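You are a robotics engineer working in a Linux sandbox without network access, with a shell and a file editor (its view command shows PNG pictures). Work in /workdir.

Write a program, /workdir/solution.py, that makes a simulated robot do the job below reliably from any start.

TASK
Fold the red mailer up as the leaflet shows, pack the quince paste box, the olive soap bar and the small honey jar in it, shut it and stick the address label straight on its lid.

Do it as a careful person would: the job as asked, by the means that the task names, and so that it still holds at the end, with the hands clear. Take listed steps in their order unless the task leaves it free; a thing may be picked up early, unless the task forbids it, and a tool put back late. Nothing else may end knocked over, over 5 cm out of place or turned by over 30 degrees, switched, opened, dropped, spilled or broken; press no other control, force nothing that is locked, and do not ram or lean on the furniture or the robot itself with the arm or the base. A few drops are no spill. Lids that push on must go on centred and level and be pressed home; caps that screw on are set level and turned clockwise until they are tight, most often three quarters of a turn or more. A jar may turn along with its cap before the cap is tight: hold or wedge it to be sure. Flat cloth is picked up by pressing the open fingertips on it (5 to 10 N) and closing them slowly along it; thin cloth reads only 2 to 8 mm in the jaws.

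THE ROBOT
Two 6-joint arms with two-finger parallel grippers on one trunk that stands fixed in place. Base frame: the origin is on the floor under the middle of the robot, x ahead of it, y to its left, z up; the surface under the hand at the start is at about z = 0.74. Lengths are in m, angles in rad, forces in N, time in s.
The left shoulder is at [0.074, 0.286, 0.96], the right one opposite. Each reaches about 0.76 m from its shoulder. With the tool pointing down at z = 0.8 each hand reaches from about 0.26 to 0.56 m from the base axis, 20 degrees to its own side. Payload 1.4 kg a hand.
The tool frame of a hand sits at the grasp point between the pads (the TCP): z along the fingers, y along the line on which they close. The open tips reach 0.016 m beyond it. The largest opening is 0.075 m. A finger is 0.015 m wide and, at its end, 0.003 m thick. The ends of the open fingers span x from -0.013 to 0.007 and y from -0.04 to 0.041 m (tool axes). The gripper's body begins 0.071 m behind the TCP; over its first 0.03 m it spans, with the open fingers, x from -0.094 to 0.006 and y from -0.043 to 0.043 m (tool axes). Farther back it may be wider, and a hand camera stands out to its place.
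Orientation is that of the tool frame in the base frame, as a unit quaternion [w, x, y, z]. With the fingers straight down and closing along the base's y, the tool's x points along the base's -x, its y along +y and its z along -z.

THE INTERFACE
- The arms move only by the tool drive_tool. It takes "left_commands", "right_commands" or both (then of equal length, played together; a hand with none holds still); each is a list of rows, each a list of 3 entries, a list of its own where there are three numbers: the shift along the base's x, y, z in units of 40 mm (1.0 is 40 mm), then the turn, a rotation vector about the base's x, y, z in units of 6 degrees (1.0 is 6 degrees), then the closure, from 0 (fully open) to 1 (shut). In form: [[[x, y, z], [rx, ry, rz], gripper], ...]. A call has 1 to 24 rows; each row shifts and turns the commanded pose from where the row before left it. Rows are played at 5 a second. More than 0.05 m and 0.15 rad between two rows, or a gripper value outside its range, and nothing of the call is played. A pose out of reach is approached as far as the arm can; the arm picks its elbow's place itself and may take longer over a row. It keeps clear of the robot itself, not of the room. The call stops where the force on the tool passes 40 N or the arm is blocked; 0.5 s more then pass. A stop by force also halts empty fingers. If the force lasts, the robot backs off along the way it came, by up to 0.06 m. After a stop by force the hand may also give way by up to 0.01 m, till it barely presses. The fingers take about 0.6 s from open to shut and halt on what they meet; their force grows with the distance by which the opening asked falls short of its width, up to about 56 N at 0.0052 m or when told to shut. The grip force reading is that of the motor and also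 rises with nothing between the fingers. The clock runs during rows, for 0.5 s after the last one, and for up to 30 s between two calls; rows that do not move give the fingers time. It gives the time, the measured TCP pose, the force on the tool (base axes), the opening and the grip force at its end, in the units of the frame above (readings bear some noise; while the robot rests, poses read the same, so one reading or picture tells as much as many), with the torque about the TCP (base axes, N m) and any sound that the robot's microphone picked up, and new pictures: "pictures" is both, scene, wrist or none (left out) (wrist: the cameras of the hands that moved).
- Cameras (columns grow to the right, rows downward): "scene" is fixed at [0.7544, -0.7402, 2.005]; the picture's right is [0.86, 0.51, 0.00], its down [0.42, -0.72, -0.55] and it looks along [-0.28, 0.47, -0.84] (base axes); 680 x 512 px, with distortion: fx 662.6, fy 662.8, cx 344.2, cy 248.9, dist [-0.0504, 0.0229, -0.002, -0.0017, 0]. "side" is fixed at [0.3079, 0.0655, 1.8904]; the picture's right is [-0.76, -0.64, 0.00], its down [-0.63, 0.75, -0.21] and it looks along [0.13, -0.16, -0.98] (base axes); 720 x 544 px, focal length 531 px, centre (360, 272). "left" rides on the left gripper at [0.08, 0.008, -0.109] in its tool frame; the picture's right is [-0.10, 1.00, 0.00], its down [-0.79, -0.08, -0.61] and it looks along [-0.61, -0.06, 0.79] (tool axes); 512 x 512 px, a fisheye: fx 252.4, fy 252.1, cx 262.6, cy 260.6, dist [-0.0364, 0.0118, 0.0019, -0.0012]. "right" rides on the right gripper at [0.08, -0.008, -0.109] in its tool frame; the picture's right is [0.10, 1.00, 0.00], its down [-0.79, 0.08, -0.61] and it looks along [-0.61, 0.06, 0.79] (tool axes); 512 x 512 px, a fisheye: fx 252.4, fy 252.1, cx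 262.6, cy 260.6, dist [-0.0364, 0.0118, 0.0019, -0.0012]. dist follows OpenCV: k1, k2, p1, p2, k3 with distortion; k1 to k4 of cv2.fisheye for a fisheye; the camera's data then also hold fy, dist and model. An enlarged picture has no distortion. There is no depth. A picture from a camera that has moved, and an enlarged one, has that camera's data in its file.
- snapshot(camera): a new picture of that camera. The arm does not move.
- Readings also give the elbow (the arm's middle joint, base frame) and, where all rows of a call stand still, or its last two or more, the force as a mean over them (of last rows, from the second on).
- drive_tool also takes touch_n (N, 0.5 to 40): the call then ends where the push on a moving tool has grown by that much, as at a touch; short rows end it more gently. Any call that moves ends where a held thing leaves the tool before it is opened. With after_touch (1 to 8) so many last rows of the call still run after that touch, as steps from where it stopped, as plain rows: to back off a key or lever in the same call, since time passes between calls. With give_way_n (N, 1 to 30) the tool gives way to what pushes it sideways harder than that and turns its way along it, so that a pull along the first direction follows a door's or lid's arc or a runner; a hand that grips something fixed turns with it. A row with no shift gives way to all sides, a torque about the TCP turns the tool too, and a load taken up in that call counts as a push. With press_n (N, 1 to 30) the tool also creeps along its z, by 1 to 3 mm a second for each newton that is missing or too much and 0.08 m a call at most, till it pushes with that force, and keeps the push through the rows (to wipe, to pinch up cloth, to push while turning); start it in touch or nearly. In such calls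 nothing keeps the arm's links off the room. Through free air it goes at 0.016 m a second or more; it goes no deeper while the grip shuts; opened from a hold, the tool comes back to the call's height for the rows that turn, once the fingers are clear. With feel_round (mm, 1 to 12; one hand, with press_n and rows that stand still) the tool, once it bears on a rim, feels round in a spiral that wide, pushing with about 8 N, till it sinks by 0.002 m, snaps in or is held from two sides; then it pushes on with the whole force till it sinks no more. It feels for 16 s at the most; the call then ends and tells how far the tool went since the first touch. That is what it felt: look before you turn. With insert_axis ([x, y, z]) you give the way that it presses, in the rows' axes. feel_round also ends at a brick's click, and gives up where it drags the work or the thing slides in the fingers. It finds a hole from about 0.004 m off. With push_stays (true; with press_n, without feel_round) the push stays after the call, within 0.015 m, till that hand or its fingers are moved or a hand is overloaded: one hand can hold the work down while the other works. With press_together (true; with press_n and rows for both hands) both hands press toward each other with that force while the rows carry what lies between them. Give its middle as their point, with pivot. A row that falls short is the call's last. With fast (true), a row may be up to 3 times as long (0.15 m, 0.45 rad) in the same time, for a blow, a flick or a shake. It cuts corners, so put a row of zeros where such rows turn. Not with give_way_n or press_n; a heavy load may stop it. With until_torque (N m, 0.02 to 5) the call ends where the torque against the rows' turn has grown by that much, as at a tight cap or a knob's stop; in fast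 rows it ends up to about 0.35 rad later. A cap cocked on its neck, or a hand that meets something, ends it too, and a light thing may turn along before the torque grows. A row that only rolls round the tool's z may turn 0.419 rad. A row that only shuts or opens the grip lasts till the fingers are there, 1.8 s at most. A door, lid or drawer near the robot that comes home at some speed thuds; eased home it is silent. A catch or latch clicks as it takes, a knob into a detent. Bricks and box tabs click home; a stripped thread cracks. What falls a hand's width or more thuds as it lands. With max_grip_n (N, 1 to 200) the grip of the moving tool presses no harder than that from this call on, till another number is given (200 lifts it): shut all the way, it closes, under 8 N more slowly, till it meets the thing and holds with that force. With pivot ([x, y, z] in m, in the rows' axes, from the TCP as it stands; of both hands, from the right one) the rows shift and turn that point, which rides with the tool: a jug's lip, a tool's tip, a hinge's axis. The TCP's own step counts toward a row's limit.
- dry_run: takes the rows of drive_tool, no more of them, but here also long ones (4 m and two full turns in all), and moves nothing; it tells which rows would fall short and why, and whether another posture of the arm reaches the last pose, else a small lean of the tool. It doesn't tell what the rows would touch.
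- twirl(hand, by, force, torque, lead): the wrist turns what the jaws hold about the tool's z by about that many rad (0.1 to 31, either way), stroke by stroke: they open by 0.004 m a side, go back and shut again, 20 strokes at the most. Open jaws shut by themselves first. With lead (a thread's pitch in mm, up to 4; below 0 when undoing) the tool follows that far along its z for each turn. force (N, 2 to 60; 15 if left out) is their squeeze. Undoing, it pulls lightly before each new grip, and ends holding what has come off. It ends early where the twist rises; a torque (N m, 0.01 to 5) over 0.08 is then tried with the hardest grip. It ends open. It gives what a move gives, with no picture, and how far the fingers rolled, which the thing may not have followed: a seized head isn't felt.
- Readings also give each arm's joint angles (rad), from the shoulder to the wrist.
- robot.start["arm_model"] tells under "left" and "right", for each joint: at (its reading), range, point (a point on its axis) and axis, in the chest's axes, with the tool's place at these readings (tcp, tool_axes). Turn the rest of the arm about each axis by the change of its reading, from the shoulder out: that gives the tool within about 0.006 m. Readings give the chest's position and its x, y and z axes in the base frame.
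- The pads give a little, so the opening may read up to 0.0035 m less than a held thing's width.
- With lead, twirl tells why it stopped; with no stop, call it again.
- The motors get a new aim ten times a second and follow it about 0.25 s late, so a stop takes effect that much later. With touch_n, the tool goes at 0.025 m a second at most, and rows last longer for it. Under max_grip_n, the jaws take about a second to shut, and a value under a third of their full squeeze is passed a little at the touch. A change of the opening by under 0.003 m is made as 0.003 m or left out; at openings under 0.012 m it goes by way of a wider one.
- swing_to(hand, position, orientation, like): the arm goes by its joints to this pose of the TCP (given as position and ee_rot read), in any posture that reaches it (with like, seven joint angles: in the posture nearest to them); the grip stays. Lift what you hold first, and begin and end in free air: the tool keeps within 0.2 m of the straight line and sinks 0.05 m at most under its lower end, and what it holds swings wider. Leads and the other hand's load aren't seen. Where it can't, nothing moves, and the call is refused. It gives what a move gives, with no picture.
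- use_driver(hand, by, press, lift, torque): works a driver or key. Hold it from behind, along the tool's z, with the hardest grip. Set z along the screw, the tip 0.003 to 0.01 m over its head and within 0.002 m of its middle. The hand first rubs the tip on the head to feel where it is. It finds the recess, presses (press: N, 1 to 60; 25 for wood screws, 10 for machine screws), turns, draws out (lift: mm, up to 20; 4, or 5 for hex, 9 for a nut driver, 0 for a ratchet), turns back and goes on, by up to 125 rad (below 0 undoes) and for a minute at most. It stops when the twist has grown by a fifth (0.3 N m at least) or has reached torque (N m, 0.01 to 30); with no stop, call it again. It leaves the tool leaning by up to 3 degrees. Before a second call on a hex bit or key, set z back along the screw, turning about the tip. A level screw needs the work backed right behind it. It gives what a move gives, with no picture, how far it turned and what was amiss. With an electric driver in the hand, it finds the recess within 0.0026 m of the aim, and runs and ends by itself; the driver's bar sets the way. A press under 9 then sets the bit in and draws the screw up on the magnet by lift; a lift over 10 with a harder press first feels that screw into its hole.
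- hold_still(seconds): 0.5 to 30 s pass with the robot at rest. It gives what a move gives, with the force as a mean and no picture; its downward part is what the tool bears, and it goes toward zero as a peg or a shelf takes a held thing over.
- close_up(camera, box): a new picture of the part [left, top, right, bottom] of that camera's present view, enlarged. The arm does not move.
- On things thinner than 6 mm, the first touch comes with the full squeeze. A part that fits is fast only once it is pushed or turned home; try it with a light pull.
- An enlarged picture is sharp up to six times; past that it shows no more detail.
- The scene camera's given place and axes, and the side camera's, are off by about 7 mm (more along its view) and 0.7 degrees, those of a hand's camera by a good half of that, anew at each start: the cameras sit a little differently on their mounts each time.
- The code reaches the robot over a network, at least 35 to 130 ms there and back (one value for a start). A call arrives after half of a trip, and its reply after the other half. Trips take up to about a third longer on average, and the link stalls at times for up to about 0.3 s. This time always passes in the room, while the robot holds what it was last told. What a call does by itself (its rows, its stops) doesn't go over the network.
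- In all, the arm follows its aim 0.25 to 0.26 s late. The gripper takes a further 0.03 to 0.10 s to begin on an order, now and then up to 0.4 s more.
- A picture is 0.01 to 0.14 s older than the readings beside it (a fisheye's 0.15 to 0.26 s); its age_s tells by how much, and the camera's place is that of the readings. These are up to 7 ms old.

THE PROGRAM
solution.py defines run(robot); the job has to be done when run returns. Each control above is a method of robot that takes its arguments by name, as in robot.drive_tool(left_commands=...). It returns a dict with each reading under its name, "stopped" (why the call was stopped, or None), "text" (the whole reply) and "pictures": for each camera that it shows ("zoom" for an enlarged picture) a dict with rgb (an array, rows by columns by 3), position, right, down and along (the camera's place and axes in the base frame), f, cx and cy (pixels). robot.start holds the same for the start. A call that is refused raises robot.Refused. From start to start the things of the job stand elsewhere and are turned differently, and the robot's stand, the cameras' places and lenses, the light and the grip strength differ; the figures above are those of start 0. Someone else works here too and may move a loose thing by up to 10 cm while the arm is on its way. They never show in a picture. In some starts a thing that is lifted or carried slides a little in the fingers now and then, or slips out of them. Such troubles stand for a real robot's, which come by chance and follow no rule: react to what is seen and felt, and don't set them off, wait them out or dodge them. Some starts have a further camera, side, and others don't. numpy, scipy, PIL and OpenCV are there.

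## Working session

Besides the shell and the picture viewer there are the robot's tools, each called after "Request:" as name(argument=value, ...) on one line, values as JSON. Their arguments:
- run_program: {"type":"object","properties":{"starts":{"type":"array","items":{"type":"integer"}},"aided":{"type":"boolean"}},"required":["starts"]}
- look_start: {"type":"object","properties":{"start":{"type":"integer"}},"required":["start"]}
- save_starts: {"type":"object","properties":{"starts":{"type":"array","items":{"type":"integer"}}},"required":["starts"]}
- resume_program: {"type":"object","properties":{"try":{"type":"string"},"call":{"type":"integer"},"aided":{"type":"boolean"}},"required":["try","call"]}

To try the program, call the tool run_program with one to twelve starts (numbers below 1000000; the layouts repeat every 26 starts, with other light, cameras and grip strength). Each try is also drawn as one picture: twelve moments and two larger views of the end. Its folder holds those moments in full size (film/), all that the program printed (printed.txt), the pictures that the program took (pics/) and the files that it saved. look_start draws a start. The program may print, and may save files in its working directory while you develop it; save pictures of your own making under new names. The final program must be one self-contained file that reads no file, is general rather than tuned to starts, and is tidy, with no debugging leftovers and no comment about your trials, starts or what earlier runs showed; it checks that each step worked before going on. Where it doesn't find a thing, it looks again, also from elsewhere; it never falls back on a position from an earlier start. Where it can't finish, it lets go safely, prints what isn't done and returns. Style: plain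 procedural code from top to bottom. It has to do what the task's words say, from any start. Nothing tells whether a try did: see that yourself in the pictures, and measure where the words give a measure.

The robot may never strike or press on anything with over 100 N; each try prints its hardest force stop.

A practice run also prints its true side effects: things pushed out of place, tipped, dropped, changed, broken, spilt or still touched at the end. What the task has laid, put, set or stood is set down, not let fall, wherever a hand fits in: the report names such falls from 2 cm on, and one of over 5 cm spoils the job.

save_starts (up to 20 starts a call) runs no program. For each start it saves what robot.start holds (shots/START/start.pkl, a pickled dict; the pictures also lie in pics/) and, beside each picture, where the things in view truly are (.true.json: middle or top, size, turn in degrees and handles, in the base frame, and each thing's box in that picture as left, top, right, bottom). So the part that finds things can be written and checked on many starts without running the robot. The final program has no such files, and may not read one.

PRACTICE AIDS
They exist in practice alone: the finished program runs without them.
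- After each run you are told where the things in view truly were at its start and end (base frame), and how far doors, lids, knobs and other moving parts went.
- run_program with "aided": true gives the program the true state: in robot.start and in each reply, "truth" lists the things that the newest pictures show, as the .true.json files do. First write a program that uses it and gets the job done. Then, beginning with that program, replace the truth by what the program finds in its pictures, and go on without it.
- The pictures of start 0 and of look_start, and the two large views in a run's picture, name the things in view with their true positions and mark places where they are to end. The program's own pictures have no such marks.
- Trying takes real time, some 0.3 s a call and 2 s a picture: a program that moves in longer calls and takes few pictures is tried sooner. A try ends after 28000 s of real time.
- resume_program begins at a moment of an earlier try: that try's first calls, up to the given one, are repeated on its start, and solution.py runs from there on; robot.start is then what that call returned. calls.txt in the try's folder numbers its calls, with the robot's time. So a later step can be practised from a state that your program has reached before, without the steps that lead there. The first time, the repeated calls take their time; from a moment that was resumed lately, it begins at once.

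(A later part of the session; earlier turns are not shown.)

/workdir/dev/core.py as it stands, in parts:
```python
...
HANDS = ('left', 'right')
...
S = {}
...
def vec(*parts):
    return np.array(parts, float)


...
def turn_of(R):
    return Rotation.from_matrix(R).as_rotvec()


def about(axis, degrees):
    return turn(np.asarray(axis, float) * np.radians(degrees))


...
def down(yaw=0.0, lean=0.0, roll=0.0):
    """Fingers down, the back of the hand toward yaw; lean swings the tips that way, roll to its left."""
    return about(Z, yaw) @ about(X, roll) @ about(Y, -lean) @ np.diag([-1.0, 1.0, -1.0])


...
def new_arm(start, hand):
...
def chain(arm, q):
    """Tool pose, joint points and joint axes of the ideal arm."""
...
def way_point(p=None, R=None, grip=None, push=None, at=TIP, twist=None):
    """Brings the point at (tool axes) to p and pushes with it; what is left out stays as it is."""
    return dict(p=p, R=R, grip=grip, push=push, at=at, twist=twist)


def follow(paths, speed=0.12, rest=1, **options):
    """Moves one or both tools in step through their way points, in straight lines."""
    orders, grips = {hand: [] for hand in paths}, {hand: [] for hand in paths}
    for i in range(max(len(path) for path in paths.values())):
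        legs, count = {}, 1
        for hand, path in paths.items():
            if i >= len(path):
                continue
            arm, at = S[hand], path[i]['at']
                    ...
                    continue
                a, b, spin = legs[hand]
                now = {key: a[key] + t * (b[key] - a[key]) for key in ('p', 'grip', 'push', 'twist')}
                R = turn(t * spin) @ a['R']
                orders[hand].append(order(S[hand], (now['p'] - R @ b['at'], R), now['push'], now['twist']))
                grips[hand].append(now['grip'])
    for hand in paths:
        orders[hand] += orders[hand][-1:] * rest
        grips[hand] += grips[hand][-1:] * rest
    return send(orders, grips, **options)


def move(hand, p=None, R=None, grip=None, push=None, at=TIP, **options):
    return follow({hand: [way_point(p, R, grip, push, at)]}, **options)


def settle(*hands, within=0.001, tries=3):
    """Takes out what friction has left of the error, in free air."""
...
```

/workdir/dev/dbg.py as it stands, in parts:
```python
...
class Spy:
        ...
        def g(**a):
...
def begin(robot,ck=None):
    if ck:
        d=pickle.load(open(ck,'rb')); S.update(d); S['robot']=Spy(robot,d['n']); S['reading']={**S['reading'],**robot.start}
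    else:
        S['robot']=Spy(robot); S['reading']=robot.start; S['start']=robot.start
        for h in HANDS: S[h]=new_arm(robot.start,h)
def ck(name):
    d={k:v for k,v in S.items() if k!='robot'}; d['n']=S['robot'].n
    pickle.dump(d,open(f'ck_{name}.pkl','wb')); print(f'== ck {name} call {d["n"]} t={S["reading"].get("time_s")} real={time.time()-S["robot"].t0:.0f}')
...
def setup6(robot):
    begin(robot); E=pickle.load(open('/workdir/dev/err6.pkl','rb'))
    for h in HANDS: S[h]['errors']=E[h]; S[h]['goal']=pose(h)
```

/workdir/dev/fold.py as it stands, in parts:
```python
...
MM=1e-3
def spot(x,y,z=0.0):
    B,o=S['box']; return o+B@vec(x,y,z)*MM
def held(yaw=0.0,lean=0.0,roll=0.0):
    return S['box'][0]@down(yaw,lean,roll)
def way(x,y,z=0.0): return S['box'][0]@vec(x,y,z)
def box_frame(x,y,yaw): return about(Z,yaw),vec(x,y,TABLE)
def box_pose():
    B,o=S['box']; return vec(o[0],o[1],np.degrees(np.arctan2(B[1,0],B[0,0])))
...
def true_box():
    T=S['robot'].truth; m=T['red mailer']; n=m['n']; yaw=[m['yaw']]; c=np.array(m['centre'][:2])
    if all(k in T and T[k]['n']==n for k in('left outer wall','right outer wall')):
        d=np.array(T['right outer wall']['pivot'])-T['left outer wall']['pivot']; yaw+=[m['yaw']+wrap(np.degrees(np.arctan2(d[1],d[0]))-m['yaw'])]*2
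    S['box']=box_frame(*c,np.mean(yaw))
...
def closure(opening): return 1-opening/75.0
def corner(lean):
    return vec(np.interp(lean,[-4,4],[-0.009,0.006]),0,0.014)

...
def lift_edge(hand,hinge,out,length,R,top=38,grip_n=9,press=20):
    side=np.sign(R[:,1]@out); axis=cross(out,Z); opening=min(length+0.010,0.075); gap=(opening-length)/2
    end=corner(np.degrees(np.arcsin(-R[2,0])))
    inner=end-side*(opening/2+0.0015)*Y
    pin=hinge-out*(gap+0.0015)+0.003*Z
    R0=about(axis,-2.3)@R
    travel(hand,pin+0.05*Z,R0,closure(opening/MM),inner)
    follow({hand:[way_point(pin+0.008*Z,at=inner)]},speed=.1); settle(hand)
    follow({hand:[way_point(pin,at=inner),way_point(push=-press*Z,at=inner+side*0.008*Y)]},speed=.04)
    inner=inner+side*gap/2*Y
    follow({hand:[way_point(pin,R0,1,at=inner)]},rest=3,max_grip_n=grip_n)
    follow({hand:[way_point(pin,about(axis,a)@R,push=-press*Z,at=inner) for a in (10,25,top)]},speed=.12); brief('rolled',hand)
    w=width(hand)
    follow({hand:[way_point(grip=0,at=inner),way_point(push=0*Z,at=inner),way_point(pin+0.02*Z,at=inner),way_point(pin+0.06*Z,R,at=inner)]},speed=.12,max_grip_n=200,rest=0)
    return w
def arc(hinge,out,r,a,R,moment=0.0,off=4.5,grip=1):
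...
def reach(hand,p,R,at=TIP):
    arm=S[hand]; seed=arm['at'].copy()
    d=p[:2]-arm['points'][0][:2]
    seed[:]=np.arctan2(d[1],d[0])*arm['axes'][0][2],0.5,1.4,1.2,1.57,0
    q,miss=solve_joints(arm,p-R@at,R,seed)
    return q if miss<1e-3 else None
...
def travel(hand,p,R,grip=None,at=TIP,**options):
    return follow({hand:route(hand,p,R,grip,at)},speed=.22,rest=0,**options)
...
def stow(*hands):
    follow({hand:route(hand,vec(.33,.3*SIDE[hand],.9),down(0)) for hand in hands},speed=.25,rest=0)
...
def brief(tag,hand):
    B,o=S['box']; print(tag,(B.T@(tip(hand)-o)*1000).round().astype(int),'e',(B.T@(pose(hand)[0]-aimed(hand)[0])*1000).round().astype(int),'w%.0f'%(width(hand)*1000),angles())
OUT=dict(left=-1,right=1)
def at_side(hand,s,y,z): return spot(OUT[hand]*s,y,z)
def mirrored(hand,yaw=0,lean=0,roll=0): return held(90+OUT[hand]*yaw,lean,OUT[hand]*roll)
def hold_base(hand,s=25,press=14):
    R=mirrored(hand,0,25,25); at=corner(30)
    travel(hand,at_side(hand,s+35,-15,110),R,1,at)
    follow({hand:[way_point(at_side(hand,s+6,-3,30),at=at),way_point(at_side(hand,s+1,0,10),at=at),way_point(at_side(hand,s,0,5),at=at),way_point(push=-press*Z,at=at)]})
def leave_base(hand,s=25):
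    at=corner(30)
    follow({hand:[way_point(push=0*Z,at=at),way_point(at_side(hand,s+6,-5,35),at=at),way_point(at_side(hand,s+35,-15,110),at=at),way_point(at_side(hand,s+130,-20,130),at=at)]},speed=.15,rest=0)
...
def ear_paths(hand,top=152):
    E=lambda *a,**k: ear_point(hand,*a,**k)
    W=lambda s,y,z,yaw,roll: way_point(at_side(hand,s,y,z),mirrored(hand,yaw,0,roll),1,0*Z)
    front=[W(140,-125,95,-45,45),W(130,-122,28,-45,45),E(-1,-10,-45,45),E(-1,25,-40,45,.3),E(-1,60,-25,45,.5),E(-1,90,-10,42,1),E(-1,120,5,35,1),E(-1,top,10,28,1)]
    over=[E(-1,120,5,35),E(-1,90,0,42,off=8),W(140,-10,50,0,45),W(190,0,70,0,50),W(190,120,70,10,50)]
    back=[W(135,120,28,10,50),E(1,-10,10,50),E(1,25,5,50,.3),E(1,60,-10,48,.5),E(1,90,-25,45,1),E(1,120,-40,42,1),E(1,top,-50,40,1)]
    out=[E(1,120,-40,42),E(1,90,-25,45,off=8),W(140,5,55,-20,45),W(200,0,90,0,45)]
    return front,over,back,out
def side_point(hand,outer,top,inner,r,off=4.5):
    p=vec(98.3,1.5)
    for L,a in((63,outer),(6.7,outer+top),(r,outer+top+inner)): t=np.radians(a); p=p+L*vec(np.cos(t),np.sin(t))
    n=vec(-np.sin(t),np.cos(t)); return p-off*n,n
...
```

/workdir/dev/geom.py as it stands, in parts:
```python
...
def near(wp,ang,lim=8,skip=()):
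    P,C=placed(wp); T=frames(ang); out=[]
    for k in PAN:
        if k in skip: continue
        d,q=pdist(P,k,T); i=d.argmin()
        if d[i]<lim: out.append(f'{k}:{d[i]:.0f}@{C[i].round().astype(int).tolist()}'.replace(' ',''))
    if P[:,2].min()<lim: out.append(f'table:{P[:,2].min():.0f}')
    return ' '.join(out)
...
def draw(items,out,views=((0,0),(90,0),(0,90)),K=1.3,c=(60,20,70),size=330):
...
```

```bash
cd /workdir; python3 - <<'E'
s=open('dev/fold.py').read()
a=s.index('def side_point')
s=s[:a]+'''def fold_ears(hand):
    front,over,back,out=ear_paths(hand)
    travel(hand,front[0]['p'],front[0]['R'],1)
    follow({hand:front[:2]+front[1:]},speed=.12,rest=3); brief('front',hand)
    follow({hand:over+back[:1]},speed=.18,rest=0)
    follow({hand:back},speed=.12,rest=3); brief('back',hand)
    follow({hand:out},speed=.18,rest=0); brief('rel',hand)
def heading(degrees): return vec(np.cos(np.radians(degrees)),np.sin(np.radians(degrees)))
def side_point(outer,top,inner,r,off=4.5):
    n=heading(outer+top+inner+90)
    return vec(98.3,1.5)+63*heading(outer)+6.7*heading(outer+top)+r*heading(outer+top+inner)-off*n,n
def fork(hand,s,z,opening,lean,roll,push=(0,0),y=-3):
    at=corner(lean)+OUT[hand]*opening/2*MM*Y
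    return way_point(at_side(hand,s,y,z),mirrored(hand,0,lean,roll),closure(opening),way(OUT[hand]*push[0],0,push[1]),at)
def straddle(hand,outer,curl,r,d,lean=25,k=0.11):
    p,n=side_point(outer,curl/2,curl/2,r,2.0); m=heading(outer+90); q=vec(98.3,1.5)+d*heading(outer)-2.0*m
    inner=k*np.radians(curl/2)/(r*MM); arm=(p-(98.3,1.5))@heading(outer+curl)*MM
    support=max(0,(k*np.radians(outer)-inner*arm)/(d*MM)); gap=q-p
    return fork(hand,*p,np.linalg.norm(gap),lean,np.degrees(np.arctan2(-gap[1],gap[0])),inner*n+support*m)
def side_paths(hand):
    F=lambda *a,**k: fork(hand,*a,**k)
    under=[F(241,4,0,15,45),F(220,4,0,15,45)]
    lift=[F(*side_point(o,t,i,r)[0],w,25,roll,side_point(o,t,i,r)[1]*m) for o,t,i,r,w,roll,m in[(8,4,16,48,0,50,.5),(25,10,18,36,0,55,1),(45,12,24,33,0,55,1.5),(62,14,28,33,0,48,2),(64,14,28,33,62,48,2)]]
    curl=[straddle(hand,*x) for x in[(80,70,34,38),(84,100,35,38),(86,125,36,36),(87,150,36,32),(88,168,36,29)]]
    return under,lift,curl
'''
open('dev/fold.py','w').write(s)
s=open('dev/core.py').read()
s=s.replace('''        grips[hand] += grips[hand][-1:] * rest
''','''        grips[hand] = ([S[hand]['grip']] + grips[hand] + grips[hand][-1:] * rest)[:-2] + grips[hand][-1:]
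''')
open('dev/core.py','w').write(s)
E
cat > dev/g2.py <<'E'
import sys; sys.path.insert(0,'/workdir/dev')
from fold import *
from geom import *
S['box']=box_frame(0,0,0)
hand='right'
A=dict(F=80,B=79,lid=-6,tk=14,rf=88,rb=88,LI=13)
under,lift,curl=side_paths(hand)
ST=[(8,4,16),(25,10,18),(45,12,24),(62,14,28),(64,14,28),(80,35,35),(84,50,50),(86,62.5,62.5),(87,75,75),(88,84,84)]
it=[]
for w,s in zip(lift+curl,ST):
    a={**A,**dict(zip(('RO','RT','RI'),s))}; it.append(([w],a))
    print(s,'w%.0f'%(75*(1-w['grip'])),'roll%.0f'%np.degrees(np.arcsin(-w['R'][2,1])),w['push'],near(w,a,12))
draw(it[3:9],'pics/g.png',views=((0,0),),size=240,K=1.1,c=(110,0,90))
E
python3 dev/g2.py
cat > solution.py <<'E'
import sys
sys.path.insert(0,'/workdir/dev')
from fold import *
@main
def run(robot):
    begin(robot,'/workdir/runs/034_start6/ck_e.pkl'); true_box()
    hold_base('right'); true_box(); fold_ears('left'); leave_base('right')
    hold_base('left',press=20); true_box(); fold_ears('right'); true_box()
    ck('f')
    hand='right'; under,lift,curl=side_paths(hand)
    follow({hand:[fork(hand,250,50,0,15,45),fork(hand,243,12,0,15,45)]},speed=.15,rest=0)
    follow({hand:under},speed=.05,rest=0); brief('under',hand)
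    follow({hand:lift[:-1]},speed=.12,rest=0); brief('lift',hand)
    follow({hand:lift[-1:]},speed=.05,rest=0); brief('open',hand)
    for w in curl: follow({hand:[w]},speed=.08,rest=0); brief('curl',hand)
    ck('g')
    follow({hand:[fork(hand,90,28,9,25,0,(-4,0))]},speed=.05,rest=3,pictures='wrist'); brief('pinch',hand); print(S['reading']['text'][:300])
E
```

```text
(8, 4, 16) w0 roll-50 [-0.2  0.   0.4] RI:-1@[6,4,10]
(25, 10, 18) w0 roll-55 [-0.8  0.   0.6] RI:0@[6,3,14]
(45, 12, 24) w0 roll-55 [-1.5  0.   0.2] RI:1@[6,3,14]
(62, 14, 28) w0 roll-48 [-1.9  0.  -0.5] RI:2@[6,3,14]
(64, 14, 28) w62 roll-48 [-1.9  0.  -0.6] RI:2@[6,34,14]
(80, 35, 35) w58 roll-60 [-1.8  0.  -1.6] rf:11@[6,-29,14] RO:0@[6,-29,14] RI:1@[6,29,14]
(84, 50, 50) w49 roll-37 [-2.   0.  -2.5] rf:10@[6,-24,14] rb:10@[-8,-24,14] RO:0@[6,-24,14] RI:0@[6,24,14]
(86, 62.5, 62.5) w40 roll-20 [-2.6  0.  -2.6] rf:8@[6,-20,11] rb:7@[-9,-20,14] RO:0@[6,-20,14] RT:9@[-16,-20,-5] RI:1@[6,20,14]
(87, 75, 75) w28 roll-8 [-4.   0.  -1.8] rf:6@[6,-14,-2] rb:4@[-9,-14,14] RO:0@[6,-14,14] RT:5@[0,-14,-19] RI:1@[6,14,14]
(88, 84, 84) w18 roll-2 [-5.3  0.  -0.7] rf:3@[6,-9,-9] rb:3@[-9,-9,14] RO:0@[5,-9,-23] RT:2@[-13,-9,-17] RI:1@[6,9,14]
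```

View /workdir/pics/g.png

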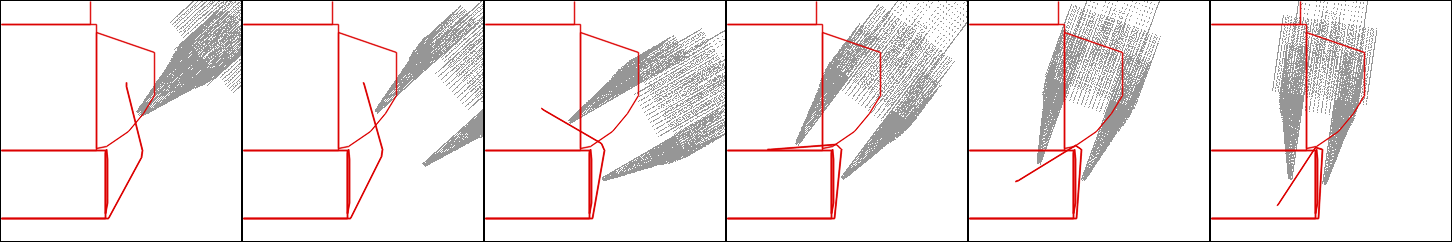

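Request:
resume_program(try="034_start6", call=114, aided=true)

```text
start 6: the program ran to its end; ended at 247 s after 5 calls; force stops 0; side effects: fp box is still touched; picture: runs/037_start6/film.png
truly, at the start (base frame, m): red mailer middle [0.38, -0.051, 0.741], turned -84.0 degrees; quince paste box middle [0.555, 0.309, 0.749], turned 170.0 degrees; red mailer inside top [0.384, -0.051, 0.743], turned -84.0 degrees; olive soap bar middle [0.338, 0.341, 0.749], turned 68.0 degrees; small honey jar middle [0.404, -0.472, 0.759], turned -104.0 degrees; address label middle [0.532, -0.446, 0.815], turned -114.0 degrees; red mailer left front ear middle [0.276, 0.062, 0.741], turned to -0.0 degrees (shut 90.0, open 0.0); red mailer right inner wall middle [0.4, -0.249, 0.741], turned to 0.0 degrees (shut 90.0, open 0.0); red mailer right wall top middle [0.397, -0.215, 0.741], turned to 0.0 degrees (shut 90.0, open 0.0); red mailer right outer wall middle [0.393, -0.18, 0.741], turned to 0.0 degrees (shut 90.0, open 0.0); red mailer right front ear middle [0.301, -0.182, 0.741], turned to -0.0 degrees (shut 90.0, open 0.0); red mailer left outer wall middle [0.367, 0.078, 0.741], turned to 0.0 degrees (shut 90.0, open 0.0); red mailer left wall top middle [0.363, 0.113, 0.741], turned to 0.0 degrees (shut 90.0, open 0.0); red mailer left inner wall middle [0.36, 0.147, 0.741], turned to 0.0 degrees (shut 90.0, open 0.0); red mailer front wall middle [0.288, -0.06, 0.741], turned to 0.0 degrees (shut 90.0, open 0.0); red mailer right back ear middle [0.484, -0.163, 0.741], turned to 0.0 degrees (shut 90.0, open 0.0)
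truly, at the end (base frame, m): red mailer middle [0.434, 0.023, 0.741], turned -90.0 degrees; quince paste box middle [0.555, 0.309, 0.749], turned 170.0 degrees; red mailer inside top [0.438, 0.023, 0.743], turned -90.0 degrees; olive soap bar middle [0.338, 0.341, 0.749], turned 68.0 degrees; small honey jar middle [0.404, -0.472, 0.759], turned -104.0 degrees; address label middle [0.532, -0.446, 0.815], turned -114.0 degrees; red mailer front wall middle [0.37, 0.022, 0.773], turned to 85.2 degrees (shut 90.0, open 0.0); red mailer left front ear middle [0.363, 0.144, 0.771], turned to -11.8 degrees (shut 90.0, open 0.0); red mailer back wall middle [0.503, 0.023, 0.772], turned to 75.7 degrees (shut 90.0, open 0.0); red mailer right outer wall middle [0.435, -0.107, 0.742], turned to 0.0 degrees (shut 90.0, open 0.0); red mailer right front ear middle [0.365, -0.1, 0.771], turned to -11.8 degrees (shut 90.0, open 0.0); red mailer right back ear middle [0.513, -0.097, 0.768], turned to -20.2 degrees (shut 90.0, open 0.0); red mailer right wall top middle [0.435, -0.142, 0.742], turned to 0.6 degrees (shut 90.0, open 0.0); red mailer left outer wall middle [0.433, 0.153, 0.742], turned to 0.0 degrees (shut 90.0, open 0.0); red mailer left wall top middle [0.432, 0.188, 0.742], turned to -0.1 degrees (shut 90.0, open 0.0); red mailer lid middle [0.532, 0.024, 0.858], turned to -7.0 degrees (shut 90.0, open 0.0)
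truly, parts that move: red mailer left front ear turns from 90 (shut) to 0 (open) degrees: -0 at the start, -11.8 to -0 on the way, -11.8 at the end; red mailer right inner wall turns from 90 (shut) to 0 (open) degrees: 0 at the start, 0 to 12.2 on the way, 12.2 at the end; red mailer right wall top turns from 90 (shut) to 0 (open) degrees: 0 at the start, 0 to 0.6 on the way, 0.6 at the end; red mailer right outer wall turns from 90 (shut) to 0 (open) degrees: 0 at the start, 0 to 0 on the way, 0 at the end; red mailer right front ear turns from 90 (shut) to 0 (open) degrees: -0 at the start, -11.8 to -0 on the way, -11.8 at the end; red mailer left outer wall turns from 90 (shut) to 0 (open) degrees: 0 at the start, 0 to 0 on the way, 0 at the end; red mailer left wall top turns from 90 (shut) to 0 (open) degrees: 0 at the start, -0.1 to 0 on the way, -0.1 at the end; red mailer left inner wall turns from 90 (shut) to 0 (open) degrees: 0 at the start, 0 to 15.6 on the way, 15.6 at the end
  !! call 118 left hand out of reach, approached as far as the arm can: row 4 (row 4: the arm would meet the robot's body; short by 0.022 m and 0.0 rad)
  File "solution.py", line 7, in run
    hold_base('right'); true_box(); fold_ears('left'); leave_base('right')
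                                    ~~~~~~~~~^^^^^^^^
  File "/workdir/dev/fold.py", line 153, in fold_ears
    follow({hand:front[:2]+front[1:]},speed=.12,rest=3); brief('front',hand)
    ~~~~~~^^^^^^^^^^^^^^^^^^^^^^^^^^^^^^^^^^^^^^^^^^^^^
 Balked('the arm was held up')
```

```bash
cd /workdir; cat > solution.py <<'E'
import sys,re
sys.path.insert(0,'/workdir/dev')
from fold import *
@main
def run(robot):
    setup6(robot); stow(*HANDS)
    move('right',vec(.3,-.5,1.0))
    rng=np.random.default_rng(0); out=[]; arm=S['left']
    p0,R0=chain(arm,arm['sent'])[:2]
    for i in range(220):
        y=rng.uniform(-.12,.45); z=rng.choice([.76,.76,.8,.86,.95]); yaw=rng.uniform(-100,70); lean=rng.uniform(-15,50); roll=rng.uniform(-55,55)
        if np.hypot(lean,roll)>60: continue
        R=down(yaw,lean,roll); a=vec(.45,y,z)
        if reach('left',a,R,0*Z) is None: continue
        rows=[[((vec(.42,y,.95)-p0)/.04).tolist(),(np.degrees(turn_of(R@R0.T))/6).tolist(),1],[((a-vec(.42,y,.95))/.04).tolist(),[0,0,0],1]]+[[[-.4,0,0],[0,0,0],1]]*20
        try: t=robot.dry_run(left_commands=rows)['text']
        except robot.Refused as e: t='REF '+str(e)
        out.append((a,R,(yaw,lean,roll),t))
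    pickle.dump(out,open('body.pkl','wb')); print(len(out)); print(out[0][3][:900])
E
```

```text
(no output)
```

Request:
run_program(starts=[6], aided=true)

```text
start 6: the program ran to its end; ended at 18 s after 157 calls; force stops 0; side effects: none; picture: runs/038_start6/film.png
truly, at the start (base frame, m): red mailer middle [0.38, -0.051, 0.741], turned -84.0 degrees; quince paste box middle [0.555, 0.309, 0.749], turned 170.0 degrees; red mailer inside top [0.384, -0.051, 0.743], turned -84.0 degrees; olive soap bar middle [0.338, 0.341, 0.749], turned 68.0 degrees; small honey jar middle [0.404, -0.472, 0.759], turned -104.0 degrees; address label middle [0.532, -0.446, 0.815], turned -114.0 degrees; red mailer left front ear middle [0.276, 0.062, 0.741], turned to -0.0 degrees (shut 90.0, open 0.0); red mailer right inner wall middle [0.4, -0.249, 0.741], turned to 0.0 degrees (shut 90.0, open 0.0); red mailer right wall top middle [0.397, -0.215, 0.741], turned to 0.0 degrees (shut 90.0, open 0.0); red mailer right outer wall middle [0.393, -0.18, 0.741], turned to 0.0 degrees (shut 90.0, open 0.0); red mailer right front ear middle [0.301, -0.182, 0.741], turned to -0.0 degrees (shut 90.0, open 0.0); red mailer left outer wall middle [0.367, 0.078, 0.741], turned to 0.0 degrees (shut 90.0, open 0.0); red mailer left wall top middle [0.363, 0.113, 0.741], turned to 0.0 degrees (shut 90.0, open 0.0); red mailer left inner wall middle [0.36, 0.147, 0.741], turned to 0.0 degrees (shut 90.0, open 0.0); red mailer front wall middle [0.288, -0.06, 0.741], turned to 0.0 degrees (shut 90.0, open 0.0); red mailer right back ear middle [0.484, -0.163, 0.741], turned to 0.0 degrees (shut 90.0, open 0.0)
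truly, at the end (base frame, m): red mailer middle [0.38, -0.051, 0.741], turned -84.0 degrees; quince paste box middle [0.555, 0.309, 0.749], turned 170.0 degrees; red mailer inside top [0.384, -0.051, 0.743], turned -84.0 degrees; olive soap bar middle [0.338, 0.341, 0.749], turned 68.0 degrees; small honey jar middle [0.404, -0.472, 0.759], turned -104.0 degrees; address label middle [0.532, -0.446, 0.815], turned -114.0 degrees; red mailer left inner wall middle [0.36, 0.147, 0.741], turned to 0.0 degrees (shut 90.0, open 0.0); red mailer left wall top middle [0.363, 0.113, 0.741], turned to 0.0 degrees (shut 90.0, open 0.0); red mailer left outer wall middle [0.367, 0.078, 0.741], turned to 0.0 degrees (shut 90.0, open 0.0); red mailer left front ear middle [0.276, 0.062, 0.741], turned to -0.0 degrees (shut 90.0, open 0.0); red mailer left back ear middle [0.459, 0.08, 0.741], turned to 0.0 degrees (shut 90.0, open 0.0); red mailer left lid wing middle [0.553, 0.078, 0.741], turned to 0.0 degrees (shut 90.0, open 0.0); label feeder middle [0.569, -0.462, 0.777], turned -114.0 degrees; red mailer right inner wall middle [0.4, -0.249, 0.741], turned to 0.0 degrees (shut 90.0, open 0.0); red mailer front wall middle [0.288, -0.06, 0.741], turned to 0.0 degrees (shut 90.0, open 0.0); red mailer right wall top middle [0.397, -0.215, 0.741], turned to 0.0 degrees (shut 90.0, open 0.0)
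truly, parts that move: red mailer left front ear turns from 90 (shut) to 0 (open) degrees: -0 at the start, -0 to -0 on the way, -0 at the end; red mailer right inner wall turns from 90 (shut) to 0 (open) degrees: 0 at the start, 0 to 0 on the way, 0 at the end; red mailer right wall top turns from 90 (shut) to 0 (open) degrees: 0 at the start, 0 to 0 on the way, 0 at the end; red mailer right outer wall turns from 90 (shut) to 0 (open) degrees: 0 at the start, 0 to 0 on the way, 0 at the end; red mailer right front ear turns from 90 (shut) to 0 (open) degrees: -0 at the start, -0 to -0 on the way, -0 at the end; red mailer left outer wall turns from 90 (shut) to 0 (open) degrees: 0 at the start, 0 to 0 on the way, 0 at the end; red mailer left wall top turns from 90 (shut) to 0 (open) degrees: 0 at the start, 0 to 0 on the way, 0 at the end; red mailer left inner wall turns from 90 (shut) to 0 (open) degrees: 0 at the start, 0 to 0 on the way, 0 at the end
155
left hand would fall short: row 15, 16, 17, 18, 19, 20, 21, 22 (row 15: the arm would meet the robot's body; short by 0.009 m and 0.0 rad; no clear posture reaches the last pose from here)
```

```bash
cd /workdir; cat > dev/b1.py <<'E'
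import sys,re; sys.path.insert(0,'/workdir/dev')
from fold import *
from collections import Counter
D=pickle.load(open('runs/038_start6/body.pkl','rb')); st6=pickle.load(open('shots/6/start.pkl','rb'))
for h in HANDS: S[h]=new_arm(st6,h)
B=[];C=Counter()
for a,R,o,t in D:
    m=re.search(r'\(row (\d+): ([^;]*); short by ([\d.]+) m',t)
    if not m: C[t[:40]]+=1; continue
    n=int(m[1]); C[m[2]]+=1
    if n<=2 or 'body' not in m[2]: continue
    p=a-X*(.016*(n-2)-float(m[3])); q=reach('left',p,R,0*Z)
    if q is None: continue
    B.append((p,R,o,q))
print(C,len(B))
pickle.dump(B,open('dev/body.pkl','wb'))
for p,R,o,q in sorted(B,key=lambda b:(b[0][2],b[0][1]))[::2]:
    pts=chain(S['left'],q)[2]
    print((p*1000).round().astype(int),np.round(o).astype(int),'cam',((p+R@vec(.08,0,-.115))*1000).round().astype(int),'w5',(pts[4]*1000).round().astype(int),'w4',(pts[3]*1000).round().astype(int))
E
python3 dev/b1.py
```

```text
Counter({"the arm would meet the robot's body": 104, 'joint 4 at its end (1 is at the shoulder)': 30, 'every row is in reach': 7, 'joint 3 at its end (1 is at the shoulder)': 7, 'joint 6 at its end (1 is at the shoulder)': 6, 'joint 4, 6 at its end (1 is at the shoulder)': 1}) 103
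[ 237 -120  760] [-49  26 -27] cam [180  -7 821] w5 [292 -73 932] w4 [253 -11 973]
[295 -71 760] [-50  19  39] cam [183 -17 824] w5 [ 216 -167  900] w4 [ 200 -120  968]
[263 -36 760] [-52  32   8] cam [178  62 814] w5 [229 -38 944] w4 [197  26 986]
[300 -25 760] [-33  44   7] cam [183  47 787] w5 [234 -21 935] w4 [197  47 967]
[269  17 760] [-36  46 -16] cam [161 103 781] w5 [238  82 932] w4 [186 145 951]
[219  68 760] [60 -2  1] cam [184   1 878] w5 [275  81 924] w4 [248 109 999]
[280  96 760] [-44  22  17] cam [181 163 833] w5 [252  47 938] w4 [214  97 993]
[308 105 760] [-21  33   7] cam [185 145 814] w5 [276  79 942] w4 [227 129 988]
[267 124 760] [-28  23 -42] cam [185 223 816] w5 [334 226 901] w4 [274 242 957]
[302 142 760] [ 62 -13 -48] cam [193 142 847] w5 [270 261 890] w4 [192 275 916]
[234 166 760] [-69   4   8] cam [188 242 868] w5 [250  99 933] w4 [ 217  134 1001]
[222 171 760] [-74   0  -5] cam [210 250 875] w5 [278 105 924] w4 [ 252  129 1000]
[304 196 760] [ 38  21 -23] cam [193 149 831] w5 [279 226 938] w4 [211 249 981]
[282 202 760] [30 16  5] cam [192 139 848] w5 [322 168 935] w4 [ 282  188 1005]
[320 234 760] [ 17  34 -47] cam [184 230 794] w5 [257 335 901] w4 [176 320 921]
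[221 277 760] [-70  29 -15] cam [194 400 820] w5 [286 337 915] w4 [259 333 994]
[309 375 760] [-14  24  24] cam [186 374 827] w5 [301 315 936] w4 [229 310 979]
[289 383 760] [-28   1  36] cam [185 364 852] w5 [317 275 908] w4 [258 281 967]
[316 400 760] [ 3 32  5] cam [187 389 814] w5 [296 396 945] w4 [228 369 986]
[296 426 760] [22 49  8] cam [168 372 776] w5 [238 383 932] w4 [164 348 950]
[163 440 760] [ -3 -15  30] cam [111 377 874] w5 [281 373 887] w4 [249 362 964]
[252 -47 800] [-87 -10  41] cam [167   7 897] w5 [ 163 -164  915] w4 [ 155 -132  993]
[294 -27 800] [ 45  38 -12] cam [ 193 -116  839] w5 [238 -89 952] w4 [ 224  -58 1029]
[248  12 800] [-76  34  19] cam [200 134 849] w5 [198  24 979] w4 [ 164   93 1014]
[256  43 800] [-61  30  22] cam [176 144 855] w5 [196  23 976] w4 [ 164   88 1018]
[298  71 800] [-31  41  -7] cam [183 144 833] w5 [263 105 980] w4 [ 206  160 1008]
[230 107 800] [-53   8   8] cam [160 175 901] w5 [244  45 975] w4 [ 215   85 1043]
[322 125 800] [ 13  34 -37] cam [188 126 841] w5 [269 196 960] w4 [196 232 979]
[219 159 800] [ 32   5 -25] cam [118 150 897] w5 [239 221 970] w4 [ 178  248 1021]
[251 243 800] [-93 -14  34] cam [180 297 908] w5 [185 134 933] w4 [152 177 997]
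[245 251 800] [-55  41 -25] cam [179 371 831] w5 [293 361 936] w4 [ 263  353 1013]
[243 285 800] [-22  18  32] cam [123 285 872] w5 [232 183 955] w4 [ 186  214 1018]
[176 315 800] [ -6  -4 -13] cam [107 349 917] w5 [272 354 954] w4 [ 244  347 1033]
[189 372 800] [19  4 29] cam [124 293 895] w5 [286 305 944] w4 [ 254  305 1021]
[228 409 800] [-20  43  -4] cam [100 457 829] w5 [176 480 957] w4 [ 149  439 1024]
[314 435 800] [28 44 -3] cam [192 371 826] w5 [260 415 978] w4 [ 191  375 1003]
[305 441 800] [32 43 14] cam [193 361 829] w5 [286 375 974] w4 [ 211  350 1003]
[197 -72 860] [ 22   9 -32] cam [ 87 -59 946] w5 [ 192  -13 1027] w4 [ 164   54 1069]
[189   0 860] [  6  17 -34] cam [ 74  35 931] w5 [ 186   68 1027] w4 [ 149  135 1060]
[204  64 860] [-62   9  -9] cam [173 156 961] w5 [ 260   28 1034] w4 [ 231   68 1103]
[178  83 860] [-14  26 -47] cam [ 72 162 907] w5 [ 199  194 1006] w4 [ 134  243 1027]
[203 157 860] [59  8  8] cam [165  68 961] w5 [ 264  137 1023] w4 [ 242  154 1103]
[234 210 860] [-11  19 -45] cam [134 288 918] w5 [283 338 985] w4 [ 236  330 1054]
[223 286 860] [15  9  8] cam [133 246 960] w5 [ 285  259 1033] w4 [ 240  267 1103]
[199 314 860] [45 -6  2] cam [155 264 983] w5 [ 284  366 1016] w4 [ 254  357 1094]
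[217 413 860] [16  9 45] cam [144 317 931] w5 [308 302 978] w4 [ 273  302 1055]
[151 157 950] [-19   2 -38] cam [  95  250 1039] w5 [ 258  228 1085] w4 [ 218  243 1156]
[176 195 950] [  1  40 -39] cam [ 40 216 978] w5 [ 125  287 1102] w4 [  44  303 1117]
[219 274 950] [ 55  38 -35] cam [123 177 983] w5 [ 131  251 1102] w4 [  69  294 1139]
[238 337 950] [ 42  35 -28] cam [125 267 993] w5 [ 169  372 1119] w4 [ 103  328 1149]
[198 380 950] [-92  -2  15] cam [ 170  456 1064] w5 [ 190  343 1119] w4 [ 136  325 1181]
[151 408 950] [-34  25  18] cam [  39  458 1017] w5 [ 113  417 1120] w4 [  90  366 1183]
```

```bash
cd /workdir
python3 - <<'E'
s=open('dev/fold.py').read()
s=s.replace("W(140,-125,95,-45,45),W(130,-122,28,-45,45)","W(140,-120,95,-42,45),W(130,-119,28,-42,45)")
s+='''def carry(x,y,yaw):
    stow('right')
    travel('left',spot(0,-61.5,100),held(0,15),closure(40)); follow({'left':[way_point(spot(0,-61.5,33))]},speed=.1); settle('left')
    move('left',grip=1,max_grip_n=15,rest=3); brief('pinch','left')
    start=box_pose(); d=vec(x,y,yaw)-start; path=[]
    for t in np.linspace(0,1,10)[1:]:
        S['box']=box_frame(*(start+t*d)); path.append(way_point(spot(0,-61.5,33),held(0,15)))
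    follow({'left':path},speed=.15); settle('left'); brief('turned','left')
    move('left',grip=closure(30),max_grip_n=200); move('left',spot(0,-70,120)); true_box()
    stow('left')
def lift_sides():
    for hand in HANDS:
        lift_edge(hand,at_side(hand,168,-5,0),way(OUT[hand],0),.0603,mirrored(hand,0,30)); true_box()
        travel(hand,at_side(hand,200,-20,120),mirrored(hand,0,20,30),1)
'''
open('dev/fold.py','w').write(s)
E
cat > solution.py <<'E'
import sys
sys.path.insert(0,'/workdir/dev')
from fold import *
@main
def run(robot):
    begin(robot,'/workdir/runs/032_start6/ck_d.pkl'); true_box()
    carry(.465,.03,-90); lift_sides(); ck('e')
    hold_base('right'); true_box(); fold_ears('left'); leave_base('right')
    hold_base('left',press=20); true_box(); fold_ears('right'); true_box()
    ck('f')
    hand='right'; under,lift,curl=side_paths(hand)
    follow({hand:[fork(hand,250,50,0,15,45),fork(hand,243,12,0,15,45)]},speed=.15,rest=0)
    follow({hand:under},speed=.05,rest=0); brief('under',hand)
    follow({hand:lift[:-1]},speed=.12,rest=0); brief('lift',hand)
    follow({hand:lift[-1:]},speed=.05,rest=0); brief('open',hand)
    for w in curl: follow({hand:[w]},speed=.08,rest=0); brief('curl',hand)
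    ck('g')
    follow({hand:[fork(hand,90,28,9,25,0,(-4,0))]},speed=.05,rest=3,pictures='wrist'); brief('pinch',hand); print(S['reading']['text'][:300])
E
```

```text
(no output)
```

Request:
resume_program(try="032_start6", call=80, aided=true)

```text
start 6: the program ran to its end; ended at 221 s after 23 calls; force stops 1, the hardest at 40 N; side effects: fp box left inner is still touched; picture: runs/039_start6/film.png
truly, at the start (base frame, m): red mailer middle [0.38, -0.051, 0.741], turned -84.0 degrees; quince paste box middle [0.555, 0.309, 0.749], turned 170.0 degrees; red mailer inside top [0.384, -0.051, 0.743], turned -84.0 degrees; olive soap bar middle [0.338, 0.341, 0.749], turned 68.0 degrees; small honey jar middle [0.404, -0.472, 0.759], turned -104.0 degrees; address label middle [0.532, -0.446, 0.815], turned -114.0 degrees; red mailer left front ear middle [0.276, 0.062, 0.741], turned to -0.0 degrees (shut 90.0, open 0.0); red mailer right inner wall middle [0.4, -0.249, 0.741], turned to 0.0 degrees (shut 90.0, open 0.0); red mailer right wall top middle [0.397, -0.215, 0.741], turned to 0.0 degrees (shut 90.0, open 0.0); red mailer right outer wall middle [0.393, -0.18, 0.741], turned to 0.0 degrees (shut 90.0, open 0.0); red mailer right front ear middle [0.301, -0.182, 0.741], turned to -0.0 degrees (shut 90.0, open 0.0); red mailer left outer wall middle [0.367, 0.078, 0.741], turned to 0.0 degrees (shut 90.0, open 0.0); red mailer left wall top middle [0.363, 0.113, 0.741], turned to 0.0 degrees (shut 90.0, open 0.0); red mailer left inner wall middle [0.36, 0.147, 0.741], turned to 0.0 degrees (shut 90.0, open 0.0); red mailer front wall middle [0.288, -0.06, 0.741], turned to 0.0 degrees (shut 90.0, open 0.0); red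 mailer right back ear middle [0.484, -0.163, 0.741], turned to 0.0 degrees (shut 90.0, open 0.0)
truly, at the end (base frame, m): red mailer middle [0.464, 0.02, 0.742], turned -90.0 degrees; quince paste box middle [0.555, 0.309, 0.749], turned 170.0 degrees; red mailer inside top [0.468, 0.02, 0.743], turned -90.0 degrees; olive soap bar middle [0.338, 0.341, 0.749], turned 68.0 degrees; small honey jar middle [0.404, -0.472, 0.759], turned -104.0 degrees; address label middle [0.532, -0.446, 0.815], turned -114.0 degrees; red mailer left inner wall middle [0.462, 0.218, 0.748], turned to 13.1 degrees (shut 90.0, open 0.0); red mailer left wall top middle [0.463, 0.184, 0.742], turned to -1.3 degrees (shut 90.0, open 0.0); red mailer left outer wall middle [0.463, 0.15, 0.742], turned to 0.1 degrees (shut 90.0, open 0.0); red mailer left front ear middle [0.393, 0.141, 0.771], turned to -11.8 degrees (shut 90.0, open 0.0); red mailer left back ear middle [0.541, 0.141, 0.769], turned to -19.5 degrees (shut 90.0, open 0.0); red mailer left lid wing middle [0.562, 0.131, 0.86], turned to 0.1 degrees (shut 90.0, open 0.0); red mailer front wall middle [0.4, 0.019, 0.773], turned to 85.1 degrees (shut 90.0, open 0.0); red mailer back wall middle [0.533, 0.02, 0.772], turned to 75.9 degrees (shut 90.0, open 0.0); red mailer lid middle [0.562, 0.02, 0.859], turned to -6.8 degrees (shut 90.0, open 0.0); red mailer right inner wall middle [0.465, -0.18, 0.743], turned to 0.0 degrees (shut 90.0, open 0.0)
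truly, parts that move: red mailer left front ear turns from 90 (shut) to 0 (open) degrees: -0 at the start, -11.8 to -0 on the way, -11.8 at the end; red mailer right inner wall turns from 90 (shut) to 0 (open) degrees: 0 at the start, 0 to 0 on the way, 0 at the end; red mailer right wall top turns from 90 (shut) to 0 (open) degrees: 0 at the start, 0 to 0 on the way, 0 at the end; red mailer right outer wall turns from 90 (shut) to 0 (open) degrees: 0 at the start, 0 to 0 on the way, -0 at the end; red mailer right front ear turns from 90 (shut) to 0 (open) degrees: -0 at the start, -11.8 to -0 on the way, -11.8 at the end; red mailer left outer wall turns from 90 (shut) to 0 (open) degrees: 0 at the start, -0.1 to 0.1 on the way, 0.1 at the end; red mailer left wall top turns from 90 (shut) to 0 (open) degrees: 0 at the start, -1.3 to 5 on the way, -1.3 at the end; red mailer left inner wall turns from 90 (shut) to 0 (open) degrees: 0 at the start, 0 to 37.5 on the way, 13.1 at the end
pinch [ -2 -59  32] e [-2  2 -1] w3 F=88 B=76 lf=-12 rf=-12 lb=-21 lid=-7 box[403, -47, 741] y-2 t0
turned [ -1 -63  34] e [-1 -1  1] w3 F=90 B=76 lf=-12 rf=-12 lb=-20 lid=-7 box[462, 30, 743] y-90 t1
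rolled [-181    2   23] e [ 5  0 -4] w61 F=85 B=76 lf=-12 lb=-20 LT=5 LI=38 lid=-7 box[462, 30, 742] y-90 t0
  !! call 103 stopped stopped in row 3 (left hand): the force on the tool passed its limit at 40 N (the readings are from after the stop); the commanded pose is now the measured one
  File "solution.py", line 7, in run
    carry(.465,.03,-90); lift_sides(); ck('e')
                         ~~~~~~~~~~^^
  File "/workdir/dev/fold.py", line 187, in lift_sides
    lift_edge(hand,at_side(hand,168,-5,0),way(OUT[hand],0),.0603,mirrored(hand,0,30)); true_box()
    ~~~~~~~~~^^^^^^^^^^^^^^^^^^^^^^^^^^^^^^^^^^^^^^^^^^^^^^^^^^^^^^^^^^^^^^^^^^^^^^^^
 Balked('the arm was held up')
```

```bash
cd /workdir; python3 - <<'E'
s=open('dev/core.py').read()
s=s.replace('''        grips[hand] = ([S[hand]['grip']] + grips[hand] + grips[hand][-1:] * rest)[:-2] + grips[hand][-1:]
''','''        grips[hand] += grips[hand][-1:] * rest
        if late:
            grips[hand] = [S[hand]['grip']] + grips[hand][:-2] + grips[hand][-1:]
''').replace("def follow(paths, speed=0.12, rest=1, **options):","def follow(paths, speed=0.12, rest=1, late=False, **options):")
open('dev/core.py','w').write(s)
s=open('dev/fold.py').read()
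s=s.replace('''    follow({hand:[way_point(grip=0,at=inner),way_point(push=0*Z,at=inner),way_point(pin+0.02*Z,at=inner),way_point(pin+0.06*Z,R,at=inner)]},speed=.12,max_grip_n=200,rest=0)
''','''    follow({hand:[way_point(pin,about(axis,16)@R,push=-press*Z,at=inner),way_point(pin+0.002*Z,push=0*Z,at=inner)]},speed=.15)
    follow({hand:[way_point(grip=0,at=inner),way_point(pin+0.02*Z,at=inner),way_point(pin+0.06*Z,R,at=inner)]},speed=.12,max_grip_n=200,rest=0)
''')
open('dev/fold.py','w').write(s)
s=open('solution.py').read()
s=s.replace("lift[-1:]},speed=.05,rest=0","lift[-1:]},speed=.05,rest=1,late=True").replace("[w]},speed=.08,rest=0","[w]},speed=.08,rest=1,late=True")
open('solution.py','w').write(s)
E
```

```text
(no output)
```

Request:
resume_program(try="032_start6", call=80, aided=true)

```text
start 6: the program ran to its end; ended at 303 s after 58 calls; force stops 0; side effects: fp box is still touched; fp box right side is still touched; fp box right inner is still touched; picture: runs/040_start6/film.png
truly, at the start (base frame, m): red mailer middle [0.38, -0.051, 0.741], turned -84.0 degrees; quince paste box middle [0.555, 0.309, 0.749], turned 170.0 degrees; red mailer inside top [0.384, -0.051, 0.743], turned -84.0 degrees; olive soap bar middle [0.338, 0.341, 0.749], turned 68.0 degrees; small honey jar middle [0.404, -0.472, 0.759], turned -104.0 degrees; address label middle [0.532, -0.446, 0.815], turned -114.0 degrees; red mailer left front ear middle [0.276, 0.062, 0.741], turned to -0.0 degrees (shut 90.0, open 0.0); red mailer right inner wall middle [0.4, -0.249, 0.741], turned to 0.0 degrees (shut 90.0, open 0.0); red mailer right wall top middle [0.397, -0.215, 0.741], turned to 0.0 degrees (shut 90.0, open 0.0); red mailer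 right outer wall middle [0.393, -0.18, 0.741], turned to 0.0 degrees (shut 90.0, open 0.0); red mailer right front ear middle [0.301, -0.182, 0.741], turned to -0.0 degrees (shut 90.0, open 0.0); red mailer left outer wall middle [0.367, 0.078, 0.741], turned to 0.0 degrees (shut 90.0, open 0.0); red mailer left wall top middle [0.363, 0.113, 0.741], turned to 0.0 degrees (shut 90.0, open 0.0); red mailer left inner wall middle [0.36, 0.147, 0.741], turned to 0.0 degrees (shut 90.0, open 0.0); red mailer front wall middle [0.288, -0.06, 0.741], turned to 0.0 degrees (shut 90.0, open 0.0); red mailer right back ear middle [0.484, -0.163, 0.741], turned to 0.0 degrees (shut 90.0, open 0.0)
truly, at the end (base frame, m): red mailer middle [0.473, 0.029, 0.742], turned -91.0 degrees; quince paste box middle [0.555, 0.309, 0.749], turned 170.0 degrees; red mailer inside top [0.477, 0.029, 0.744], turned -91.0 degrees; olive soap bar middle [0.338, 0.341, 0.749], turned 68.0 degrees; small honey jar middle [0.404, -0.472, 0.759], turned -104.0 degrees; address label middle [0.532, -0.446, 0.815], turned -114.0 degrees; red mailer right wall top middle [0.471, -0.075, 0.808], turned to 46.5 degrees (shut 90.0, open 0.0); red mailer right inner wall middle [0.472, -0.046, 0.794], turned to 82.3 degrees (shut 90.0, open 0.0); red mailer right outer wall middle [0.472, -0.073, 0.774], turned to 82.7 degrees (shut 90.0, open 0.0); red mailer right front ear middle [0.435, -0.066, 0.774], turned to 88.5 degrees (shut 90.0, open 0.0); red mailer back wall middle [0.546, 0.028, 0.773], turned to 69.6 degrees (shut 90.0, open 0.0); red mailer left front ear middle [0.438, 0.128, 0.774], turned to 81.9 degrees (shut 90.0, open 0.0); red mailer front wall middle [0.409, 0.03, 0.773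], turned to 85.4 degrees (shut 90.0, open 0.0); red mailer left outer wall middle [0.475, 0.159, 0.742], turned to 0.3 degrees (shut 90.0, open 0.0); red mailer right back ear middle [0.552, -0.093, 0.769], turned to -19.9 degrees (shut 90.0, open 0.0); red mailer left back ear middle [0.555, 0.149, 0.768], turned to -18.8 degrees (shut 90.0, open 0.0)
truly, parts that move: red mailer left front ear turns from 90 (shut) to 0 (open) degrees: -0 at the start, -11.8 to 155.2 on the way, 81.9 at the end; red mailer right inner wall turns from 90 (shut) to 0 (open) degrees: 0 at the start, 0 to 82.3 on the way, 82.3 at the end; red mailer right wall top turns from 90 (shut) to 0 (open) degrees: 0 at the start, 0 to 67.1 on the way, 46.5 at the end; red mailer right outer wall turns from 90 (shut) to 0 (open) degrees: 0 at the start, -0.1 to 82.7 on the way, 82.7 at the end; red mailer right front ear turns from 90 (shut) to 0 (open) degrees: -0 at the start, -11.8 to 166.1 on the way, 88.5 at the end; red mailer left outer wall turns from 90 (shut) to 0 (open) degrees: 0 at the start, -0.3 to 0.3 on the way, 0.3 at the end; red mailer left wall top turns from 90 (shut) to 0 (open) degrees: 0 at the start, -0.2 to 0.6 on the way, 0.6 at the end; red mailer left inner wall turns from 90 (shut) to 0 (open) degrees: 0 at the start, 0 to 40.8 on the way, 16.9 at the end
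pinch [  4 -68  41] e [ 4 -6  8] w3 F=91 B=76 lf=-12 rf=-12 lb=-21 lid=-7 box[403, -60, 742] y-2 t0
turned [  6 -60  38] e [5 1 5] w3 F=89 B=76 lf=-12 rf=-12 lb=-20 lid=-7 box[468, 30, 742] y-90 t0
rolled [-184    0   23] e [ 2 -2 -4] w57 F=85 B=76 lf=-12 lb=-20 LI=41 lid=-7 box[468, 30, 742] y-90 t0
rolled [185  -2  24] e [-1 -3 -4] w62 lf=-12 rf=-12 rb=-20 LI=17 RT=8 RI=35 box[469, 24, 742] y-90 t0
== ck e call 116 t=240.5 real=73
front [-65 -44  30] e [1 0 1] w0 F=74 B=75 lf=155 rf=-12 lb=-20 rb=-20 box[470, 28, 741] y-90 t0
back [-63  51  29] e [3 7 0] w0 F=74 B=75 lf=82 rf=-12 lb=-20 rb=-20 LT=1 lw=-2 box[473, 27, 741] y-91 t0
rel [-202    5   88] e [-2  4 -2] w0 F=74 B=75 lf=82 rf=-12 rb=-20 LT=1 LI=17 box[473, 27, 741] y-91 t0
front [ 64 -44  31] e [-2  0  2] w0 F=84 B=75 lf=83 rf=166 lb=-20 rb=-20 LT=1 box[473, 29, 741] y-91 t0
back [66 47 29] e [-1  3  0] w0 F=84 B=75 lf=82 rf=88 lb=-20 rb=-20 box[473, 29, 741] y-91 t0
rel [199  11  87] e [-1 11 -3] w0 F=84 B=75 lf=82 lb=-20 rb=-20 LT=1 RI=14 box[473, 29, 741] y-91 t0
== ck f call 131 t=289.2 real=138
under [223   1   1] e [ 1 -3 -5] w0 F=84 B=75 lf=82 rf=88 lb=-20 LT=1 RI=14 box[473, 29, 741] y-91 t0
lift [123   3 102] e [-5 -1  2] w0 F=84 B=75 lf=82 rf=88 lb=-20 RO=67 RT=9 RI=26 box[473, 29, 741] y-91 t0
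open [144   1  73] e [-2 -4 -4] w62 F=84 B=75 lf=82 rf=88 lb=-20 rb=-20 RO=69 RT=8 RI=24 box[473, 29, 741] y-91 t0
curl [98  2 58] e [ 3 -3 -7] w59 F=84 B=74 lf=82 rf=88 lb=-20 rb=-20 RO=75 RT=52 RI=30 box[473, 29, 742] y-91 t0
curl [90  2 50] e [ 3 -2 -7] w47 F=84 B=73 lf=82 rf=89 lb=-19 rb=-21 RO=77 RT=67 RI=45 box[473, 29, 742] y-91 t0
  !! call 138 stopped stopped in row 6 (right hand): the held thing left the tool; the commanded pose is now the measured one
  File "solution.py", line 16, in run
    for w in curl: follow({hand:[w]},speed=.08,rest=1,late=True); brief('curl',hand)
                   ~~~~~~^^^^^^^^^^^^^^^^^^^^^^^^^^^^^^^^^^^^^^^
  File "/workdir/dev/core.py", line 258, in follow
    return send(orders, grips, **options)
 Balked('the arm was held up')
```

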